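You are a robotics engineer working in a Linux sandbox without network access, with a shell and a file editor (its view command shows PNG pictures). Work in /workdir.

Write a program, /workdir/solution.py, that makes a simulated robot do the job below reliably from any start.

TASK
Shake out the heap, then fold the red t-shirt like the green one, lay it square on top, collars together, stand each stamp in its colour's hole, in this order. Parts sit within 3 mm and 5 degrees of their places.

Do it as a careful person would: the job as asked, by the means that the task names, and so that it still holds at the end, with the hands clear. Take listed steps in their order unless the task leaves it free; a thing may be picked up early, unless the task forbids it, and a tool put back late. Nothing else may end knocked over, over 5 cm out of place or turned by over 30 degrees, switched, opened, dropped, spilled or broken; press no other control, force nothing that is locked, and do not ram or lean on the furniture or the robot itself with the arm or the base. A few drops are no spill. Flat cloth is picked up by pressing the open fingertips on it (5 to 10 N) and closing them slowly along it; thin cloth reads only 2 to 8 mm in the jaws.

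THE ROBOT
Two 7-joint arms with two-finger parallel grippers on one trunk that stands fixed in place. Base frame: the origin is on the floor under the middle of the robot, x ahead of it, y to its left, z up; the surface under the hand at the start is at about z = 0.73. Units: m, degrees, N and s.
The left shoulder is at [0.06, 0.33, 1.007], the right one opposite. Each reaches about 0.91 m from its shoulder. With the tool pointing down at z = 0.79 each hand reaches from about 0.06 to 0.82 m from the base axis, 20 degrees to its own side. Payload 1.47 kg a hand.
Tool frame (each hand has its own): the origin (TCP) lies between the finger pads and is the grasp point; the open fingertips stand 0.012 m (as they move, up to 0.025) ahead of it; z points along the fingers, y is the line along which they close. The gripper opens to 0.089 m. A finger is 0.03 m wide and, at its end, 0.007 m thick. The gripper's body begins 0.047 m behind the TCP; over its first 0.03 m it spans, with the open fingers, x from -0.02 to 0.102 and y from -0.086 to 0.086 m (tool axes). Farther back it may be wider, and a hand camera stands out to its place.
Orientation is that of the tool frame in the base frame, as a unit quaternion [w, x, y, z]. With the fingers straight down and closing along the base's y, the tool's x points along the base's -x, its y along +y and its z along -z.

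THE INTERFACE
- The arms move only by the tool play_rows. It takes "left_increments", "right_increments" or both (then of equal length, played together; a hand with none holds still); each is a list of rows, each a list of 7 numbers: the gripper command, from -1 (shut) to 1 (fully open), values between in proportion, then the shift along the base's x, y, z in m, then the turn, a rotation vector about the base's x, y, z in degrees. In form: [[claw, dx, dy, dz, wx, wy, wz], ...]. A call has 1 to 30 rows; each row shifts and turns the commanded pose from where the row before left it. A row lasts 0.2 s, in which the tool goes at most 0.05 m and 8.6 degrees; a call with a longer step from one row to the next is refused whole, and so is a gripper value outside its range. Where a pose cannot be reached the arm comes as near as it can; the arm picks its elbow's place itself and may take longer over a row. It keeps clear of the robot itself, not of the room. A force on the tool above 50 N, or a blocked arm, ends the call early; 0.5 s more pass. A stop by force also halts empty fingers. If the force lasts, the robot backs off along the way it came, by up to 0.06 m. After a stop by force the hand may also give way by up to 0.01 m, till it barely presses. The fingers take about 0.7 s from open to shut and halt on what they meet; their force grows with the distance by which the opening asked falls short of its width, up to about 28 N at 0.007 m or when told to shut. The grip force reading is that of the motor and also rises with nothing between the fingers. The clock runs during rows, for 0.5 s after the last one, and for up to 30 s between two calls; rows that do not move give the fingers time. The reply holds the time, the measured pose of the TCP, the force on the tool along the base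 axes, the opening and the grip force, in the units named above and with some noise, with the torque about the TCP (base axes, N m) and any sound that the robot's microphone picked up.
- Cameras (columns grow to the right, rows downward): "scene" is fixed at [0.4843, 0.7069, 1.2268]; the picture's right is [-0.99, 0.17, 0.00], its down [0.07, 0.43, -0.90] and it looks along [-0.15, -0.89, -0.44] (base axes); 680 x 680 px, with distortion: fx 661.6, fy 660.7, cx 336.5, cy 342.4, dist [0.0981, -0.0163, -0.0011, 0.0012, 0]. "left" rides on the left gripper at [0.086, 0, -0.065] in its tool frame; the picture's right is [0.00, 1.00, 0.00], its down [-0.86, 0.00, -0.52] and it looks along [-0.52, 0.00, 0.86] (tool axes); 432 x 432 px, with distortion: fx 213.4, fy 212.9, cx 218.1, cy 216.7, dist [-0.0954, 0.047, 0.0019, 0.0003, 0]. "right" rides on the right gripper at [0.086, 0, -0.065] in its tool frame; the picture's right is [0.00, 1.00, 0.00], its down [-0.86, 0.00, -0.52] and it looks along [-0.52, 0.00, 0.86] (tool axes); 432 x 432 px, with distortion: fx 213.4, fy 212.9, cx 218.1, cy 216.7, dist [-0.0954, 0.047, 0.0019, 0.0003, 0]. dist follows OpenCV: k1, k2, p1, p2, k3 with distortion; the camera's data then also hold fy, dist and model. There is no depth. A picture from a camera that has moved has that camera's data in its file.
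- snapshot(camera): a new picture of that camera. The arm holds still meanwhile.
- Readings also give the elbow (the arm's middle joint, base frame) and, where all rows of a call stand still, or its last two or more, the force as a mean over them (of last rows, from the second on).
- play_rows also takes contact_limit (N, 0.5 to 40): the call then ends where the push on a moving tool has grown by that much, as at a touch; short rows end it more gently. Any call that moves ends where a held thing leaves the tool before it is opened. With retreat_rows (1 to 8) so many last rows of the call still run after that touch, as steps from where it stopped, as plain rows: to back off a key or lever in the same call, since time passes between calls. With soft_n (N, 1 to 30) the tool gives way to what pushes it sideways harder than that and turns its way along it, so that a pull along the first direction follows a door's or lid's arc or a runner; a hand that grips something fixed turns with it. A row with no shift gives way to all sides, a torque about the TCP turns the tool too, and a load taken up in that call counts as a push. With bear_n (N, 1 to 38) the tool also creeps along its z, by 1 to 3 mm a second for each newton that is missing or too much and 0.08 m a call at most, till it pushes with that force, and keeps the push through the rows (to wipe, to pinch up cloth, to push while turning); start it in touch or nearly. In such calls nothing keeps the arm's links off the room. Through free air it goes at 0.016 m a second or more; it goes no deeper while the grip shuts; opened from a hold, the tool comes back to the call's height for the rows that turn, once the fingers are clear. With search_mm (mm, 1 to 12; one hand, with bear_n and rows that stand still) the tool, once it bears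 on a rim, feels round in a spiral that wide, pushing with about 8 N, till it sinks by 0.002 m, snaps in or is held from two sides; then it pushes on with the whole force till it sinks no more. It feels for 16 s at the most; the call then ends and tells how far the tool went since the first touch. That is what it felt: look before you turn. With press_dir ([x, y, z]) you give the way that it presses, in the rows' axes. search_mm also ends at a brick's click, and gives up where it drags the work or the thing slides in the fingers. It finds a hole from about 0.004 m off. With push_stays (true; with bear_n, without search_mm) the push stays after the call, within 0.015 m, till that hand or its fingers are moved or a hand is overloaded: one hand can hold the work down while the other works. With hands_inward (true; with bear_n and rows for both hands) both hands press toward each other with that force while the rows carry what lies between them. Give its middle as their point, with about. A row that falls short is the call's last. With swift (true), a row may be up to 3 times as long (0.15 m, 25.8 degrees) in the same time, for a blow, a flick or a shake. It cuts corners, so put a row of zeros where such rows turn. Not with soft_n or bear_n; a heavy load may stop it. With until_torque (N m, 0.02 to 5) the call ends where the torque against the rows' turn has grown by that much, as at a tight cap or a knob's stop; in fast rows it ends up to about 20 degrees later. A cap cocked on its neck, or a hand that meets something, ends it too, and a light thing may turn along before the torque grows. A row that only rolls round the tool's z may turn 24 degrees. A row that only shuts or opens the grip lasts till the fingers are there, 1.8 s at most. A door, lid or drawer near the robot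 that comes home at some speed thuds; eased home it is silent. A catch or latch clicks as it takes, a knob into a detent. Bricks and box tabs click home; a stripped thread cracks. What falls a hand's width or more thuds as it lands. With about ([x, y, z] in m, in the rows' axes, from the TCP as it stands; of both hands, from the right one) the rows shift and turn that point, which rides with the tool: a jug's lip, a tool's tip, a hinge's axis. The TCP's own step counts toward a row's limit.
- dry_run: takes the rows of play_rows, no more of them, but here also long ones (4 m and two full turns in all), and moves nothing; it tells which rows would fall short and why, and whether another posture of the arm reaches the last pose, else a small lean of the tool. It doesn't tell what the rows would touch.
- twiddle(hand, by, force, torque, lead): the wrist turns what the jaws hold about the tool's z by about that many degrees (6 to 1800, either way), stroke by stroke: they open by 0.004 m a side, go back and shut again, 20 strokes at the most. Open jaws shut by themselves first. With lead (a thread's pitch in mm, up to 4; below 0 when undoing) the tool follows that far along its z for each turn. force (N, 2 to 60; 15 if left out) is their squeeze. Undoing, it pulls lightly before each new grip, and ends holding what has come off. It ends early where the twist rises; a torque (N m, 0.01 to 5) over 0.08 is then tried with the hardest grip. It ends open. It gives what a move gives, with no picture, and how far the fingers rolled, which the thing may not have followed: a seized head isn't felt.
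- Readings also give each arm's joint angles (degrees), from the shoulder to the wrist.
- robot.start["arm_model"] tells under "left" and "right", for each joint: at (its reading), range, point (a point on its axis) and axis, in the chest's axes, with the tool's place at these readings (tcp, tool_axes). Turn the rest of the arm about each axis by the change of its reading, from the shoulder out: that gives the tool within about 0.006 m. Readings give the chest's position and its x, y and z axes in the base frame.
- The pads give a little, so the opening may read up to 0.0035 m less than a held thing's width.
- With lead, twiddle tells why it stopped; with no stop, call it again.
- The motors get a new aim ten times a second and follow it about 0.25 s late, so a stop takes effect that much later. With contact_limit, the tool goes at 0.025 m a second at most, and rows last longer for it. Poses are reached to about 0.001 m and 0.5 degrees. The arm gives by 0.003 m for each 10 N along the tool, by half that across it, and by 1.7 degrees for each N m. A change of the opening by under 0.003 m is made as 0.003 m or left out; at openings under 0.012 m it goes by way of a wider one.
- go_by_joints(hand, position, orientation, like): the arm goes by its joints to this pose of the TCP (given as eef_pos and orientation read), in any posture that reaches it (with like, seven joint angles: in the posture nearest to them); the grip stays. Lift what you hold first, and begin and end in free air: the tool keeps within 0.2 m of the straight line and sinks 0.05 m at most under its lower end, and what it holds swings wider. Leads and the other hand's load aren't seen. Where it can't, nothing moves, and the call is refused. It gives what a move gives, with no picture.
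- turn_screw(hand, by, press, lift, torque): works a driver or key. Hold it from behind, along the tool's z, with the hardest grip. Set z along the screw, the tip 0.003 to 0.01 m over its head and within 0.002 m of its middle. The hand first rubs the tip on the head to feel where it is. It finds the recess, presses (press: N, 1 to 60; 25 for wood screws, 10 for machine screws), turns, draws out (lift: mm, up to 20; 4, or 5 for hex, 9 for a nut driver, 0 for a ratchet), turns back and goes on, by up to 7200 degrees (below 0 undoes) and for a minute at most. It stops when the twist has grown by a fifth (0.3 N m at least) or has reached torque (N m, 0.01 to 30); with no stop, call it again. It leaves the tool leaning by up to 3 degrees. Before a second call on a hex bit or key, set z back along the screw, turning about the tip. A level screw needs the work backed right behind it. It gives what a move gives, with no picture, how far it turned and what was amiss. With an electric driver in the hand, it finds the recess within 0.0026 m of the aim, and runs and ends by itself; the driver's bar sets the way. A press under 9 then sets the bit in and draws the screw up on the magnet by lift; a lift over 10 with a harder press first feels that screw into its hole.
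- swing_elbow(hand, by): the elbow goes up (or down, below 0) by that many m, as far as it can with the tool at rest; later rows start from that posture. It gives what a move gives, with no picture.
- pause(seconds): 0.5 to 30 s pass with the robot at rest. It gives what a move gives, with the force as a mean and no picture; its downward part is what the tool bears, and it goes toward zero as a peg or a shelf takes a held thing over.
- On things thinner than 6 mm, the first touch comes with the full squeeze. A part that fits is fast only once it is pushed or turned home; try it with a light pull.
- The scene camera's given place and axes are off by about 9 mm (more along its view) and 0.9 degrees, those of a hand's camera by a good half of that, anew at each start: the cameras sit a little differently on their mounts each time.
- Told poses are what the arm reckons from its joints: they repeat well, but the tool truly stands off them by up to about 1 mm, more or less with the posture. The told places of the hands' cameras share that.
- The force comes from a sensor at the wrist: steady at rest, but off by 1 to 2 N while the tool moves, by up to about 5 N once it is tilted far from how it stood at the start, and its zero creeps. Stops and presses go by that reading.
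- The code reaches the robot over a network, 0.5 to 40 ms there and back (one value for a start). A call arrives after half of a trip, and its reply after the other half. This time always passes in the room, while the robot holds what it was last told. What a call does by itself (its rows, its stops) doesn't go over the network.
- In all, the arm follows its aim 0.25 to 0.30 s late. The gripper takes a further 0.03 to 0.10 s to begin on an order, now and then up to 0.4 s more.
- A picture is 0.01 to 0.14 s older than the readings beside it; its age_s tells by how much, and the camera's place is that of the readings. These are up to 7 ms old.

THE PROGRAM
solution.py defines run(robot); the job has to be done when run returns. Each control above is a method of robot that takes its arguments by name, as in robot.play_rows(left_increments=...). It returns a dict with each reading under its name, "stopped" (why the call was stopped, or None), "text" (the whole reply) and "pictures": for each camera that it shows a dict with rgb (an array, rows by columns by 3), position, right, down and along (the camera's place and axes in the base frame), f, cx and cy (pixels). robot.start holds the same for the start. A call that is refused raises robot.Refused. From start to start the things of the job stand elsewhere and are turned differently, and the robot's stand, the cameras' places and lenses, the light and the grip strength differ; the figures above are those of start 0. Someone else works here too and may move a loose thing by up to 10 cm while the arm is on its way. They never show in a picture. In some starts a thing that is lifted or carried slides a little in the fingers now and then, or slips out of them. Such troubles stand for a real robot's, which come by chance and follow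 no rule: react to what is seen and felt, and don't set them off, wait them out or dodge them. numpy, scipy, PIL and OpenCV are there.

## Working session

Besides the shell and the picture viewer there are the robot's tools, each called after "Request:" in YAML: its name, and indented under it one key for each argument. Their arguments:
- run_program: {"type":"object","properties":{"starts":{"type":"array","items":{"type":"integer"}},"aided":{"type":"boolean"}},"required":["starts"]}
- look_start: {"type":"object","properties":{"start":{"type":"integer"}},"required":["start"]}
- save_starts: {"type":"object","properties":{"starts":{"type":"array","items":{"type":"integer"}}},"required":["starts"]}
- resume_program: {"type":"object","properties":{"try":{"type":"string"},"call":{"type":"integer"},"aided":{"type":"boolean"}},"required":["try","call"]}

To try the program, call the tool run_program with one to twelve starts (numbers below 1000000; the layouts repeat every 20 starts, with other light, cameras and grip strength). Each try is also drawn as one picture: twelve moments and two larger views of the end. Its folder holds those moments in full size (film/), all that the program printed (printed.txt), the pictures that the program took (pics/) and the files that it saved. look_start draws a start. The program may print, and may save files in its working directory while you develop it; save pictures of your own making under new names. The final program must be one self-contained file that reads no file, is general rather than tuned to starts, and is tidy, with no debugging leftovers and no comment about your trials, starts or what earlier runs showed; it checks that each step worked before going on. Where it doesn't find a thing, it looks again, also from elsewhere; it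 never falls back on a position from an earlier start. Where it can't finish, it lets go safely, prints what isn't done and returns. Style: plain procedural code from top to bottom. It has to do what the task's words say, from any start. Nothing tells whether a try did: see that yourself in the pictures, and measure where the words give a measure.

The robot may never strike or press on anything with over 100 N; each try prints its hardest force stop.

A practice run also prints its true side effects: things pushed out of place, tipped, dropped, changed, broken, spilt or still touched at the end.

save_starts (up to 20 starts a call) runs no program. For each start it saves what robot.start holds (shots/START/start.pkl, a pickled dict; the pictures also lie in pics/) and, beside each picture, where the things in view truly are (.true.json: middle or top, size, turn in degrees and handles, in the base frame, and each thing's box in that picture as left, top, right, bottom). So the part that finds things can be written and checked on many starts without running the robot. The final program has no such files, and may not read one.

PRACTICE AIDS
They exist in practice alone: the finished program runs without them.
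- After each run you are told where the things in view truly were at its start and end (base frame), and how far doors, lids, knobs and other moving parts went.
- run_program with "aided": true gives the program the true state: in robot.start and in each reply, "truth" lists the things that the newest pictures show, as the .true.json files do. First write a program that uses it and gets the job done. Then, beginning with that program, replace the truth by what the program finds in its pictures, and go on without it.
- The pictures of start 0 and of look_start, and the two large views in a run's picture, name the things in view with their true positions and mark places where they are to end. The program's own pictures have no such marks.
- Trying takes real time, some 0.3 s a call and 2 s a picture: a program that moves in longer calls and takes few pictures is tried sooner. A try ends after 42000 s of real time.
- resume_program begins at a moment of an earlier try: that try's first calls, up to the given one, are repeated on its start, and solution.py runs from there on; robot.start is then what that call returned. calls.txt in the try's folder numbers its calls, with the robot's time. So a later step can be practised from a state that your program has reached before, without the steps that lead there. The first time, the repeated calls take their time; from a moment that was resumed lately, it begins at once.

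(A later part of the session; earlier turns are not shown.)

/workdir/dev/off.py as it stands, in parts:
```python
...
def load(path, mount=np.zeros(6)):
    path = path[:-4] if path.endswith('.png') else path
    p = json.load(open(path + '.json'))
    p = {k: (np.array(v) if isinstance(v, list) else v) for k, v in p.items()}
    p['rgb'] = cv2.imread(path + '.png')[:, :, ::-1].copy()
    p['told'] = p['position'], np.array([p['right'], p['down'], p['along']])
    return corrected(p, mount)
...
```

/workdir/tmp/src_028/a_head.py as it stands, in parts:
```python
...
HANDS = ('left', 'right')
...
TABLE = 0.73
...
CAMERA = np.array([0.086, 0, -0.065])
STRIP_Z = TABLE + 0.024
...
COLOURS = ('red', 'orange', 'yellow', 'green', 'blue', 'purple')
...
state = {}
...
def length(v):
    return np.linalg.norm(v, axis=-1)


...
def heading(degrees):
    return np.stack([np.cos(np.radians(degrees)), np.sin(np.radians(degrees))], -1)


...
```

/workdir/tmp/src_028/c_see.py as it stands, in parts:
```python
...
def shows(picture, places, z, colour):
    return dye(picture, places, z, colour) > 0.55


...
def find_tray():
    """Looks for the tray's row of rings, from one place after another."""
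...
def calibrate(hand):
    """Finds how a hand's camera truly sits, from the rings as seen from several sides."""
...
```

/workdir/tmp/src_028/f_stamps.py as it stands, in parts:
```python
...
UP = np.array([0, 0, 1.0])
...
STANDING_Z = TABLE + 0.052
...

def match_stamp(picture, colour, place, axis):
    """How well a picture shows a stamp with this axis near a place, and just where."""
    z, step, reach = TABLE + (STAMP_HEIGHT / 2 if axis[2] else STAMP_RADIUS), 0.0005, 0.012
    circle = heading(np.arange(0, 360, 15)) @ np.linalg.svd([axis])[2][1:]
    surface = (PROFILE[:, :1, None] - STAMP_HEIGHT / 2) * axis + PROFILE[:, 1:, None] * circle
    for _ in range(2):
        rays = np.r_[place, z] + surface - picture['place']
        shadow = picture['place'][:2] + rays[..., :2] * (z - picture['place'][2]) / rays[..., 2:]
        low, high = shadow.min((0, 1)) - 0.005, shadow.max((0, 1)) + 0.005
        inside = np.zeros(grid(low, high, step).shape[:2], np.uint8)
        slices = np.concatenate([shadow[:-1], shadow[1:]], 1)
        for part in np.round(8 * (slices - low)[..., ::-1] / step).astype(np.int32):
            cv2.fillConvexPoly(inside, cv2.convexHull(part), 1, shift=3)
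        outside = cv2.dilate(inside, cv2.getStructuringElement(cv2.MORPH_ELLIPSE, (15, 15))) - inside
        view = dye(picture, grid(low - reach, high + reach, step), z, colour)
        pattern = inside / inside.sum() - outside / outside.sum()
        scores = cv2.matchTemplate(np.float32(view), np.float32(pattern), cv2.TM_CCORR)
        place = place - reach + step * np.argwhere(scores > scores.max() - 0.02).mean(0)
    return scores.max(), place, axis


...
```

View /workdir/tmp/a.png

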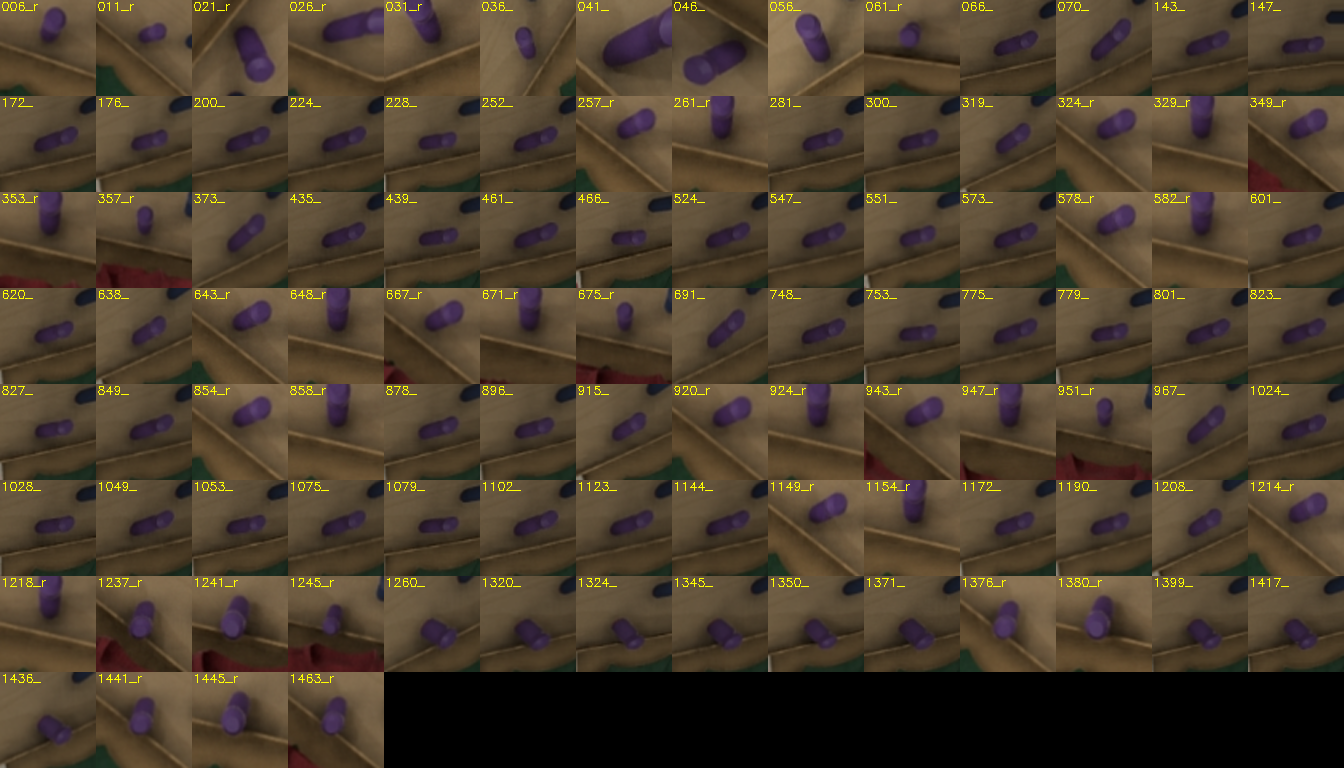

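View /workdir/tmp/b.png

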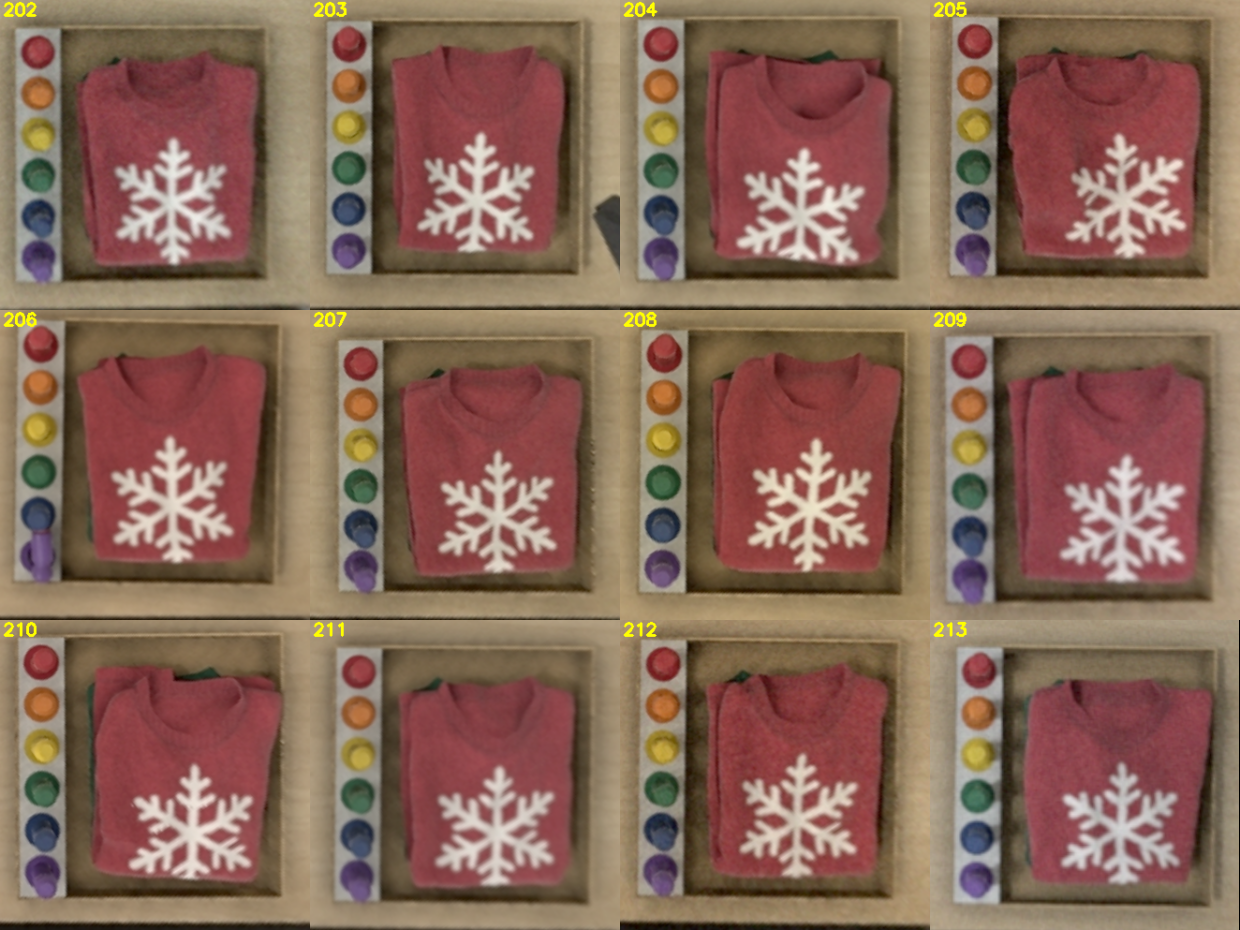

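```bash
cd /workdir; cat > tmp/g6.py <<'EOF'
"""Collects the stamp phase's pictures of a clean run, with the camera put right."""
import sys; sys.path.insert(0,'/workdir/dev')
import off
from off import *
a=np.radians(31.2); C=np.array([[0,1,0],[-np.cos(a),0,-np.sin(a)],[-np.sin(a),0,np.cos(a)]])
out={}
for d in sorted(glob.glob(f'runs/{sys.argv[1]}_start*')):
    n=int(d.split('start')[-1])
    fs=[f for f in sorted(glob.glob(d+'/pics/*_right.png'), key=lambda f:int(os.path.basename(f).split('_')[0]))][1:]
    state.clear(); state.update(mount={h:np.zeros(6) for h in HANDS}, white={})
    it=iter(fs)
    def get(f): return dict(load(f,state['mount']['right']), white=state['white'].get('right'), name=os.path.basename(f)[:-10])
    off.look=lambda *a: get(next(it))
    assert find_tray() and calibrate('right')
    P=[get(f) for f in fs[6:]]
    for p in P:
        R=p['told'][1].T@C; p['R']=R; p['tcp']=p['told'][0]-R@CAMERA
    k=[i for i,p in enumerate(P) if abs(p['tcp'][2]-0.84)<0.002 and length(p['tcp'][:2]-state['rings']['yellow'])<0.012]
    P=P[k[0]-4:]
    for p in P:
        p['kind']='held' if abs(p['tcp'][2]-0.86)<0.003 else 'close' if abs(p['tcp'][2]-0.837)<0.002 else 'look'
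    out[n]=(P,dict(state['rings']))
    print(n,''.join(p['kind'][0] for p in P))
pickle.dump(out,open(f'/tmp/stamps_{sys.argv[1]}.pkl','wb'))
EOF
python3 tmp/g6.py 028
python3 - <<'EOF'
p='/workdir/src/f_stamps.py'; s=open(p).read()
a='''def match_stamp(picture, colour, place, axis):
    """How well a picture shows a stamp with this axis near a place, and just where."""
    z, step, reach = TABLE + ('''
b='''def match_stamp(picture, colour, place, axis, floor=TABLE):
    """How well a picture shows a stamp with this axis near a place, and just where."""
    z, step, reach = floor + ('''
assert a in s; open(p,'w').write(s.replace(a,b))
EOF
cat > tmp/g7.py <<'EOF'
import sys; sys.path.insert(0,'/workdir/dev')
import off
from off import *
for n,(P,rings) in pickle.load(open('/tmp/stamps_028.pkl','rb')).items():
    state['rings']=rings; row=[]
    for p in P:
        if p['kind']=='held':
            col=min(rings,key=lambda c:length(rings[c]-p['tcp'][:2]))
            sc,pl,_=match_stamp(p,col,p['tcp'][:2],UP,p['tcp'][2]-STANDING_Z+TABLE)
            row.append('%s %.2f %4.1f'%(col[0],sc,1000*length(pl-p['tcp'][:2])))
    print(n,' | '.join(row))
EOF
python3 tmp/g7.py
```

```text
202 llllllchchchchchchl
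203 llllllchchchchchchl
204 llllllchchchchchchl
205 llllllchchchchchchl
206 llllllclllchllchllchchchchl
207 llllllchchchchllchchl
208 llllllchchllchchchchl
209 llllllchchchchchchl
210 llllllchchchchchchl
211 llllllchllchchchchchl
212 llllllchchchchchchl
213 llllllchchchchchchl
202 p 0.69  4.9 | b 0.60  2.3 | g 0.64  1.6 | y 0.66  5.3 | o 0.69  0.4 | r 0.66  0.1
203 p 0.73 11.4 | b 0.66  1.9 | g 0.64  0.1 | y 0.70  3.1 | o 0.72  1.8 | r 0.81  0.3
204 p 0.73  5.7 | b 0.58 13.6 | g 0.69  2.9 | y 0.69  4.5 | o 0.73  4.6 | r 0.68  1.7
205 p 0.71 12.7 | b 0.58  3.0 | g 0.66  4.4 | y 0.64  4.0 | o 0.69  2.7 | r 0.72  0.4
206 p 0.48 21.8 | b 0.63  2.8 | g 0.74  0.9 | y 0.58  6.2 | o 0.69  4.5 | r 0.66  0.7
207 p 0.72  5.3 | b 0.66  2.5 | g 0.65  3.2 | y 0.68  3.4 | o 0.73  4.8 | r 0.71  2.1
208 p 0.66  1.7 | b 0.68  4.5 | g 0.67  0.2 | y 0.63  4.7 | o 0.68  4.5 | r 0.67  1.6
209 p 0.63 16.6 | b 0.57  3.4 | g 0.67  3.5 | y 0.53 11.8 | o 0.69  5.2 | r 0.73  1.0
210 p 0.71  5.4 | b 0.62  3.5 | g 0.66  4.1 | y 0.58  4.1 | o 0.74  5.3 | r 0.66  1.7
211 p 0.72 13.2 | b 0.65  3.1 | g 0.66  1.3 | y 0.65  2.8 | o 0.75  3.7 | r 0.72  1.4
212 p 0.69  3.5 | b 0.58  1.8 | g 0.60  0.6 | y 0.57  2.8 | o 0.66  4.7 | r 0.76  0.8
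213 p 0.69 13.4 | b 0.67  3.8 | g 0.66  4.1 | y 0.66  1.8 | o 0.71  2.1 | r 0.76  2.8
```

```bash
cd /workdir; cp tmp/src_028/f_stamps.py src/f_stamps.py; cat dev/m_stamps.py; cat > tmp/g8.py <<'EOF'
import sys; sys.path.insert(0,'/workdir/dev')
import off
from off import *
for n,(P,rings) in pickle.load(open('/tmp/stamps_028.pkl','rb')).items():
    state.update(rings=rings,white={}); off.look=lambda *a:P[-1]; p=find_tray(); row=[]
    for col in COLOURS:
        hole=state['rings'][col]
        knob = hole + (hole - p['place'][:2]) * 0.03 / (p['place'][2] - STRIP_Z - 0.03)
        r=[]
        for rad in (0.024,0.026,0.028):
            pl=hole+rad*heading(np.arange(0,360,10))[None]
            r.append(int((shows(p,pl,STRIP_Z,col)&(length(pl-knob)>0.016)).sum()))
        row.append('%s %s'%(col[0],r))
    print(n,p['place'].round(2),' '.join(row))
EOF
python3 tmp/g8.py
```

```text
_take = take_stamp
DROPS = {2: 'blue', 4: 'yellow', 6: 'purple', 7: 'red', 9: 'green', 10: 'orange', 12: 'blue', 14: 'green'}
def take_stamp(colour, stamp, ways, costs):
    way = _take(colour, stamp, ways, costs)
    if way is not None and DROPS.get(state['lane']) == colour and not state.get('dropped'):
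        state['dropped'] = True
        note('TEST DROP')
        xy = way[3, :2] * 0.7 + way[4, :2] * 0.3 if state['lane'] % 4 else np.array([0.62, way[4, 1] + 0.07])
        go({'right': at(xy, None, None, (10, 12))})
        go({'right': at(width=0.05)}, {'rows': 4})
        return None
    return way
def job(robot):
    state['lane'] = which(robot)
    if get_ready(robot):
        print('missing', stand_stamps())
def run(robot):
    guarded(job, robot)
202 [ 0.44 -0.08  1.17] r [0, 0, 0] o [0, 0, 0] y [0, 0, 0] g [0, 0, 0] b [0, 1, 0] p [0, 0, 0]
203 [ 0.37 -0.13  1.18] r [0, 0, 0] o [0, 0, 0] y [0, 0, 0] g [0, 0, 0] b [0, 1, 2] p [0, 0, 0]
204 [ 0.43 -0.08  1.16] r [0, 0, 0] o [0, 0, 0] y [0, 0, 0] g [0, 0, 0] b [0, 1, 1] p [0, 0, 0]
205 [ 0.44 -0.08  1.16] r [0, 0, 0] o [0, 0, 2] y [0, 0, 3] g [0, 0, 0] b [0, 1, 0] p [0, 0, 0]
206 [ 0.37 -0.13  1.17] r [0, 0, 0] o [0, 0, 0] y [0, 0, 0] g [0, 0, 0] b [1, 1, 1] p [9, 9, 7]
207 [ 0.44 -0.07  1.18] r [0, 0, 0] o [0, 0, 0] y [0, 0, 0] g [0, 0, 0] b [0, 1, 1] p [0, 0, 0]
208 [ 0.37 -0.13  1.17] r [0, 0, 0] o [0, 0, 0] y [0, 0, 1] g [0, 0, 0] b [0, 3, 1] p [0, 0, 0]
209 [ 0.44 -0.08  1.15] r [0, 0, 0] o [0, 0, 0] y [0, 0, 0] g [0, 0, 0] b [0, 0, 0] p [0, 0, 0]
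210 [ 0.43 -0.07  1.16] r [0, 0, 0] o [0, 0, 0] y [0, 0, 0] g [0, 0, 0] b [0, 1, 0] p [0, 0, 0]
211 [ 0.44 -0.08  1.17] r [0, 0, 0] o [0, 0, 0] y [0, 0, 0] g [0, 0, 0] b [0, 1, 0] p [0, 0, 0]
212 [ 0.44 -0.08  1.17] r [0, 0, 0] o [0, 0, 1] y [0, 0, 0] g [0, 0, 0] b [0, 1, 0] p [0, 0, 0]
213 [ 0.37 -0.33  1.18] r [0, 0, 0] o [0, 0, 0] y [0, 0, 0] g [0, 0, 0] b [0, 0, 2] p [0, 0, 0]
```

```bash
cd /workdir && ls src dev && wc -l src/*.py solution.py && cmp solution.py tmp/solution_028.py && diff -r src tmp/src_028 && echo same
```

```text
dev:
base.py
build.sh
cfake.py
crep.py
e1.py
e2.py
e3.py
e4.py
events.py
fake.py
film.py
film2.py
final.py
ids.py
kfake.py
kin.py
m_full.py
m_piles.py
m_stamps.py
off.py
resume.py
sheet.py
show.py
srep.py
steps.sh
vis.py
wrap.py
wraplines.py
x1.py
x2.py
x3.py
x4.py
xc.py

src:
a_head.py
b_motion.py
c_see.py
d_shirt.py
e_cloth.py
f_stamps.py
g_main.py
    61 src/a_head.py
   289 src/b_motion.py
   202 src/c_see.py
   182 src/d_shirt.py
   472 src/e_cloth.py
   270 src/f_stamps.py
    37 src/g_main.py
  1483 solution.py
  2996 total
same
```

```bash
cd /workdir && cat src/f_stamps.py
```

```text
# ---------------------------------------------------------------- the stamps
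#
# A stamp is (place, axis): where its middle is, and the direction from its foot to its knob.

PROFILE = np.array([(0.005, 0.0105), (0.038, 0.011), (0.042, 0.009), (0.048, 0.011), (0.053, 0.011), (0.059, 0.0065)])
UP = np.array([0, 0, 1.0])
CARRY_Z = TABLE + 0.13
STANDING_Z = TABLE + 0.052
LYING_Z = TABLE + 0.027


def match_stamp(picture, colour, place, axis):
    """How well a picture shows a stamp with this axis near a place, and just where."""
    z, step, reach = TABLE + (STAMP_HEIGHT / 2 if axis[2] else STAMP_RADIUS), 0.0005, 0.012
    circle = heading(np.arange(0, 360, 15)) @ np.linalg.svd([axis])[2][1:]
    surface = (PROFILE[:, :1, None] - STAMP_HEIGHT / 2) * axis + PROFILE[:, 1:, None] * circle
    for _ in range(2):
        rays = np.r_[place, z] + surface - picture['place']
        shadow = picture['place'][:2] + rays[..., :2] * (z - picture['place'][2]) / rays[..., 2:]
        low, high = shadow.min((0, 1)) - 0.005, shadow.max((0, 1)) + 0.005
        inside = np.zeros(grid(low, high, step).shape[:2], np.uint8)
        slices = np.concatenate([shadow[:-1], shadow[1:]], 1)
        for part in np.round(8 * (slices - low)[..., ::-1] / step).astype(np.int32):
            cv2.fillConvexPoly(inside, cv2.convexHull(part), 1, shift=3)
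        outside = cv2.dilate(inside, cv2.getStructuringElement(cv2.MORPH_ELLIPSE, (15, 15))) - inside
        view = dye(picture, grid(low - reach, high + reach, step), z, colour)
        pattern = inside / inside.sum() - outside / outside.sum()
        scores = cv2.matchTemplate(np.float32(view), np.float32(pattern), cv2.TM_CCORR)
        place = place - reach + step * np.argwhere(scores > scores.max() - 0.02).mean(0)
    return scores.max(), place, axis


def stamp_in(picture, colour, around, span):
    """The stamp of a colour that stands or lies near a place; or None."""
    places = grid(np.array(around) - span, np.array(around) + span, CELL)
    matches = []
    for patch in patches(shows(picture, places, TABLE + 0.02, colour)):
        points = places[patch]
        on_strip = np.all(np.abs(local(tray_pose(), points.mean(0)) - (-0.117, 0)) < (0.015, 0.14))
        if 0.0002 < len(points) * CELL ** 2 < 0.003 and not on_strip:
            line = np.r_[np.linalg.eigh(np.cov(points.T))[1][:, 1], 0]
            matches += [match_stamp(picture, colour, points.mean(0), axis) for axis in (UP, line, -line)]
    best = max(matches, key=lambda match: match[0] + 0.03 * match[2][2], default=(0,))
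    note('match', colour, [round(float(m[0]), 2) for m in matches])
    return best[1:] if best[0] > 0.4 else None


def yaws_tried(stamp):
    """The yaws with which the hand has already gone for a stamp at this place."""
    return np.array([s[3] for s in state['grips'] if length(s[:2] - stamp[0]) < 0.02])


def find_stamps(colours):
    """The stamps of these colours that are on the table."""
    found = {}
    for shift in ((0, 0), (0, 0.14), (0.08, -0.08), (-0.2, 0.3), (0.12, 0.3)):
        picture = look('right', beside_tray() + shift, TABLE, 0.42)
        for colour in colours if picture else ():
            found[colour] = found.get(colour) or stamp_in(picture, colour, beside_tray() + shift, 0.25)
        if all(map(found.get, colours)):
            break
    for colour, stamp in found.items():
        picture = stamp and (not stamp[1][2] or len(yaws_tried(stamp))) and look('right', stamp[0], TABLE, 0.2)
        found[colour] = picture and stamp_in(picture, colour, stamp[0], 0.06) or stamp
    return {colour: stamp for colour, stamp in found.items() if stamp}


def in_its_hole(picture, colour):
    """Tells whether a hole shows its ring's colour, and about as brightly."""
    places = state['rings'][colour] + np.array([0.003, 0.006, 0.016])[:, None, None] * heading(np.arange(0, 360, 20))
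    brightness = np.median(colours_at(picture, places, STRIP_Z).max(-1), 1)
    return shows(picture, places[:2], STRIP_Z, colour).mean() > 0.5 and brightness[0] > 0.7 * brightness[2]


def sight_in():
    """Takes out what is left of the right camera's offset, from a ring as seen from two opposite sides."""
    hole, row = state['rings']['yellow'], tray_pose()[2]
    ways = [filled(at(hole, CLEAR_Z, yaw, (0, 0), WIDE), at(z=CARRY_Z - 0.02), at(yaw=yaw + turn))
            for yaw in (row, row + 180) for turn in (-180, 180)]
    room, plan = best_plan({'right': ways})
    sightings = []
    if room > 0 and begin_plan(plan):
        for s in plan['right'][0][1:]:
            picture = go({'right': s}, {'rows': 2}) and snapshot('right')
            sightings.append(ring_near(picture, hole) if picture else None)
        note('sight in', room, sightings)
        if all(seen is not None for seen in sightings):
            state['mount']['right'][:3] += picture['axes'] @ np.r_[(sightings[0] - sightings[1]) / 2, 0]
    go_home('right')


def crowding(place, yaw, half_width, obstacles):
    """The cost of how near the open fingers come to other things."""
    beyond = np.abs(local((*place, yaw), obstacles)) - (half_width, 0.017)
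    return 3 * max(0.012 - length(np.maximum(beyond, 0)).min(initial=1), 0)


def hiding(place, yaw, obstacles):
    """The cost of other things that stand between the hand's camera and a place."""
    return 0.015 * np.any(np.all(np.abs(local((*place, yaw), obstacles) - (0, -0.035)) < (0.012, 0.035), 1))


def stamp_way(place, low, yaw, tilt, width, goal, goal_low, goal_yaw, goal_tilt):
    """High up, in sight of the stamp, over it, at it, up again, round the tray's corner, over the goal and at it."""
    goal_yaw = yaw + wrap(goal_yaw - yaw)
    start, end = local(tray_pose(), np.array([place, goal]))
    corner, beside = placed(tray_pose(), [(min(start[0], -0.19), min(start[1], 0.23)), (min(end[0], -0.19), end[1])])
    high = at(place - 0.04 * (tilt > -20) * heading(yaw), CARRY_Z + 0.03, yaw, min(tilt, 0) * heading(yaw), width)
    return filled(high, at(z=STANDING_Z + 0.055), at(place, lean=tilt * heading(yaw)), at(z=low),
                  at(z=CARRY_Z), at(corner), at(beside, None, goal_yaw, goal_tilt * heading(goal_yaw)),
                  at(goal), at(z=goal_low))


def take_stamp(colour, stamp, ways, costs):
    """Grips a stamp and carries it over the goal of the best of the ways; gives that way, or None."""
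    tried = yaws_tried(stamp)
    costs = [cost + 2e-5 * abs(way[-1, 3] - way[0, 3]) + 0.01 * np.sum(np.abs(wrap(way[0, 3] - tried)) < 25)
             for way, cost in zip(ways, costs)]
    room, plan = best_plan({'right': ways}, {'right': costs}, wary=0.34)
    way = plan['right'][0][1:]
    state['grips'].append(way[2].copy())
    note('stamp', colour, stamp, room, way[1], way[-1], plan['right'][1].round())
    if room < 0 or not begin_plan(plan) or not go({'right': way[0]}, {'rows': 2}):
        return None
    seen = stamp_in(snapshot('right'), colour, stamp[0], 0.06)
    note('close look', seen)
    if seen is not None and length(seen[0] - stamp[0]) < 0.012 and abs(seen[1] @ stamp[1]) > 0.97:
        way[1:4, :2] += seen[0] - stamp[0]
    elif seen is None or length(seen[0] - stamp[0]) > 0.02 or not len(tried):
        return None
    if not go({'right': way[1]}):
        return None
    if not go({'right': way[2], 'step': 0.02}, contact_limit=5):
        if stamp[1][2]:
            return None
        # A fallen stamp may lean on something, and is then taken higher up.
        way[[2, -1], 2] += state['aim']['right'][2] + 0.002 - way[2, 2]
        go({'right': way[2]})
    shut = go({'right': at(width=0)})
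    if shut and np.abs(reading('right', 'width') - (2 * STAMP_RADIUS, STAMP_HEIGHT)).min() < 0.006:
        if go(*[{'right': np.r_[s[:6], 0], 'step': 0.035} for s in way[3:-1]], {'rows': 2}) and holding('right'):
            return way
    if holding('right'):
        put_back(way)
    return None


def lower_stamp(z):
    """Lowers the held stamp till it touches; gives how far over the expected height the hand then is."""
    go({'right': at(z=z + 0.03)})
    go({'right': at(z=z - 0.008), 'step': 0.005}, contact_limit=3)
    return reading('right', 'eef_pos')[2] - z


def release_stamp():
    go({'right': at(width=reading('right', 'width') + 0.016), 'rows': 3}, {'rows': 2},
       {'right': at(z=CARRY_Z), 'step': 0.03})


def put_back(way):
    if state['aim']['right'][2] > STANDING_Z + 0.002:
        back = way[3:-1][:1 + np.argmin(length(way[3:-1, :2] - state['aim']['right'][:2]))][::-1]
        if go({'right': at(z=CARRY_Z)}, *[{'right': np.r_[s[:6], 0], 'step': 0.035} for s in back]):
            lower_stamp(way[2, 2])
    release_stamp()


def free_place():
    return placed(tray_pose(), (-0.27, 0.14))


def raise_stamp(colour, stamp, obstacles):
    """Brings a fallen stamp a step on: to the free table with its knob toward the arm, and there upright."""
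    place, line = stamp[0], angle(stamp[1])
    free = free_place()
    inward_yaw = angle(shoulder('right')[:2] - free) + 25
    if length(place - free) < 0.06 and abs(wrap(line - inward_yaw)) < 30:
        goals = [(placed(tray_pose(), spot), line + turn) for spot in ((-0.27, 0.06), (-0.35, 0.07), (-0.23, -0.02))
                 for turn in range(-150, 180, 30)]
        ways = [stamp_way(place + 0.011 * heading(line), LYING_Z, line, -60, 0.04, goal, TABLE + 0.039, yaw, 30)
                for goal, yaw in goals]
        costs = [max(0.13 - length(obstacles - goal).min(initial=1), 0) for goal, _ in goals]
    else:
        tray_rim = placed(tray_pose(), along(0.145 * np.array([(1, 1), (1, -1), (-1, -1), (-1, 1), (1, 1)])))
        obstacles = np.r_[obstacles, tray_rim]
        grips = [(place + shift * heading(line + turn), line + turn, width, tilt)
                 for turn, width in ((0, 0.036), (180, 0.036), (90, 0.072), (-90, 0.072))
                 for shift in (0, -0.008, 0.008) for tilt in (0, -15, 15)]
        ways = [stamp_way(spot, LYING_Z + 2e-4 * abs(tilt), yaw, tilt, width,
                          free, LYING_Z, yaw - line + inward_yaw, tilt)
                for spot, yaw, width, tilt in grips]
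        costs = [crowding(spot, yaw, width / 2 + 0.015, obstacles) * (width / 0.036) ** 2 + 0.2 * width
                 + 0.3 * length(spot - place) + 2e-4 * abs(tilt)
                 for spot, yaw, width, tilt in grips]
    way = take_stamp(colour, stamp, ways, costs)
    if way is not None:
        lower_stamp(way[-1, 2])
        release_stamp()
    return way is not None


def seat_stamp(colour, stamp, obstacles):
    """Stands an upright stamp in its hole; tells whether it went straight in."""
    hole, row = state['rings'][colour], tray_pose()[2]
    grips = [(yaw, tilt, end) for yaw in range(0, 360, 15) for tilt in (0, -12, 12, -24, 24)
             for end in (row, row + 180)]
    ways = [stamp_way(stamp[0], STANDING_Z, yaw, tilt, 0.044, hole, STANDING_Z + 0.004, end, tilt)
            for yaw, tilt, end in grips]
    costs = [crowding(stamp[0], yaw, 0.036, obstacles) + hiding(stamp[0], yaw, obstacles) + 3e-5 * tilt ** 2
             for yaw, tilt, _ in grips]
    way = take_stamp(colour, stamp, ways, costs)
    if way is None:
        return False
    picture = snapshot('right')
    seen = ring_near(picture, hole)
    note('hole', hole, seen)
    ring = 0.016 * heading(np.arange(0, 360, 20))[None]
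    if seen is None or shows(picture, seen + ring, STRIP_Z, colour).mean() < 0.5:
        put_back(way)
        return False
    state['rings'] = {name: ring + seen - hole for name, ring in state['rings'].items()}
    go({'right': at(seen, way[-1, 2] + 0.03)}, {'rows': 2})
    note('off', reading('right', 'eef_pos')[:2] - seen)
    go({'right': at(2 * seen - reading('right', 'eef_pos')[:2])})
    over = lower_stamp(way[-1, 2])
    note('depth', over)
    straight_in = over < 0.004
    if not straight_in:
        search = {'search_mm': 6} if over > 0.016 else {}
        call('play_rows', right_increments=[[-1, 0, 0, 0, 0, 0, 0]] * 6, bear_n=8, press_dir=[0, 0, -1], **search)
        state['aim']['right'] = measured('right', state['aim']['right'])
        over = reading('right', 'eef_pos')[2] - way[-1, 2]
        note('depth', over)
    if over > 0.008:
        put_back(way)
    else:
        release_stamp()
    return straight_in


def stand_stamps():
    """Stands the stamps in their holes, from the near end of the row on; gives the colours that are still out."""
    missing, failures = COLOURS[::-1], []
    for attempt in range(24):
        picture = find_tray()
        if picture is None:
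            break
        missing = [colour for colour in COLOURS[::-1] if not in_its_hole(picture, colour)]
        stamps = find_stamps(missing) if missing else {}
        note('stamps', missing, stamps)
        if not stamps:
            break
        if attempt == 0:
            sight_in()
        rank = {colour: failures.count(colour) // 2 + (0 if axis[2] else 0.1 + length(place - free_place()))
                for colour, (place, axis) in stamps.items()}
        for colour in sorted(rank, key=rank.get):
            stamp = stamps.pop(colour)
            circle = STAMP_RADIUS * heading(np.arange(0, 360, 30))
            obstacles = np.reshape([place + shift * axis[:2] + circle for place, axis in stamps.values()
                                    for shift in (-0.017, 0.017)], (-1, 2))
            done = seat_stamp(colour, stamp, obstacles) if stamp[1][2] else raise_stamp(colour, stamp, obstacles)
            go_home('right')
            if not done:
                failures.append(colour)
            if not done or not stamp[1][2]:
                break
    return missing
```

```bash
cd /workdir && cat dev/m_stamps.py dev/ids.py dev/build.sh; cat src/g*.py src/h*.py 2>/dev/null | tail -120
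```

```text
_take = take_stamp
DROPS = {2: 'blue', 4: 'yellow', 6: 'purple', 7: 'red', 9: 'green', 10: 'orange', 12: 'blue', 14: 'green'}
def take_stamp(colour, stamp, ways, costs):
    way = _take(colour, stamp, ways, costs)
    if way is not None and DROPS.get(state['lane']) == colour and not state.get('dropped'):
        state['dropped'] = True
        note('TEST DROP')
        xy = way[3, :2] * 0.7 + way[4, :2] * 0.3 if state['lane'] % 4 else np.array([0.62, way[4, 1] + 0.07])
        go({'right': at(xy, None, None, (10, 12))})
        go({'right': at(width=0.05)}, {'rows': 4})
        return None
    return way
def job(robot):
    state['lane'] = which(robot)
    if get_ready(robot):
        print('missing', stand_stamps())
def run(robot):
    guarded(job, robot)
IDS = {0: [0.3886, 0.0458, 1.0585, 0.3454, -0.3074, 0.9993], 1: [0.389, 0.043, 1.0975, 0.3915, -0.2467, 1.0209], 2: [0.3879, 0.0538, 1.0764, 0.3965, -0.3292, 1.0828], 3: [0.3856, 0.0679, 1.095, 0.4252, -0.3401, 1.0687], 4: [0.4532, 0.0911, 1.0097, 0.4329, -0.3128, 1.0463], 5: [0.3885, 0.0482, 1.0696, 0.3614, -0.3307, 1.0962], 6: [0.3895, 0.0411, 1.0727, 0.4519, -0.364, 1.0583], 7: [0.4598, 0.0507, 1.0012, 0.3957, -0.2399, 1.0878], 8: [0.4965, 0.0817, 0.989, 0.4352, -0.3103, 1.0589], 9: [0.4596, 0.0535, 1.0159, 0.4474, -0.4115, 1.0535], 10: [0.4573, 0.0714, 1.0444, 0.3926, -0.2449, 1.0711], 11: [0.3881, 0.0495, 1.0962, 0.4063, -0.3463, 1.0261], 12: [0.3902, 0.0356, 1.0975, 0.4439, -0.3675, 0.9922], 13: [0.4546, -0.0864, 1.0095, 0.3798, -0.5429, 1.0961], 14: [0.462, 0.0205, 1.097, 0.411, -0.3662, 1.0807], 15: [0.4436, 0.1321, 1.015, 0.4038, -0.2278, 1.0848], 16: [0.4513, 0.1027, 1.0211, 0.4144, -0.3021, 1.0583], 17: [0.4627, 0.0111, 1.0053, 0.3567, -0.3656, 1.0957], 18: [0.3899, 0.0323, 1.0977, 0.3737, -0.2731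, 1.0704], 19: [0.3848, 0.0726, 1.0887, 0.377, -0.2687, 1.0864]}
def which(robot):
    v = np.array(list(robot.start['left_eef_pos']) + list(robot.start['right_eef_pos']))
    return min(IDS, key=lambda k: np.linalg.norm(v - IDS[k]))
#!/bin/bash
# build.sh main.py : development build
cd /workdir; cat src/*.py dev/wrap.py "$@" > solution.py; python3 -m py_compile solution.py


# ---------------------------------------------------------------- the job

def get_ready(robot):
    """Brings both hands home, finds the tray and the wall and sets the cameras right."""
    start = robot.start
    state.update(robot=robot, reply=start, model=start['arm_model'], chest=np.array(start['chest position']),
                 mount={h: np.zeros(6) for h in HANDS}, white={}, doubted=[], grips=[])
    state['aim'] = {h: measured(h, at(yaw=0, width=WIDE)) for h in HANDS}
    state['wall'] = shoulder('right')[1] - 0.15
    for hand, side in zip(HANDS, (-1, 1)):
        unwind = 40 * side * np.sign(reading(hand, 'joint angles')[6])
        go({hand: at(HOME[hand][:2], HOME[hand][2], state['aim'][hand][3] + unwind)})
    for hand in HANDS[::-1]:
        if not any(('rings' in state and tries == 0 or find_tray()) and calibrate(hand) for tries in range(3)):
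            return False
    state['wall'] = find_wall()
    note('wall', state['wall'])
    return True


def run(robot):
    if not get_ready(robot):
        print('Not done: the tray with its holes was not found, so the shirt and the stamps were left as they are.')
        return
    fault = fold_shirt()
    if fault is None:
        print('Not done: the red t-shirt does not lie folded on the green one, so the stamps were left as they are.')
        return
    missing = stand_stamps()
    if fault > PASSABLE:
        print('Not done: the red t-shirt lies on the green one, but not neatly.')
    if missing:
        print('Not done: these stamps are not in their holes:', ', '.join(missing))
    if fault <= PASSABLE and not missing:
        print('Done: the red t-shirt lies folded on the green one and the stamps stand in their holes.')
```

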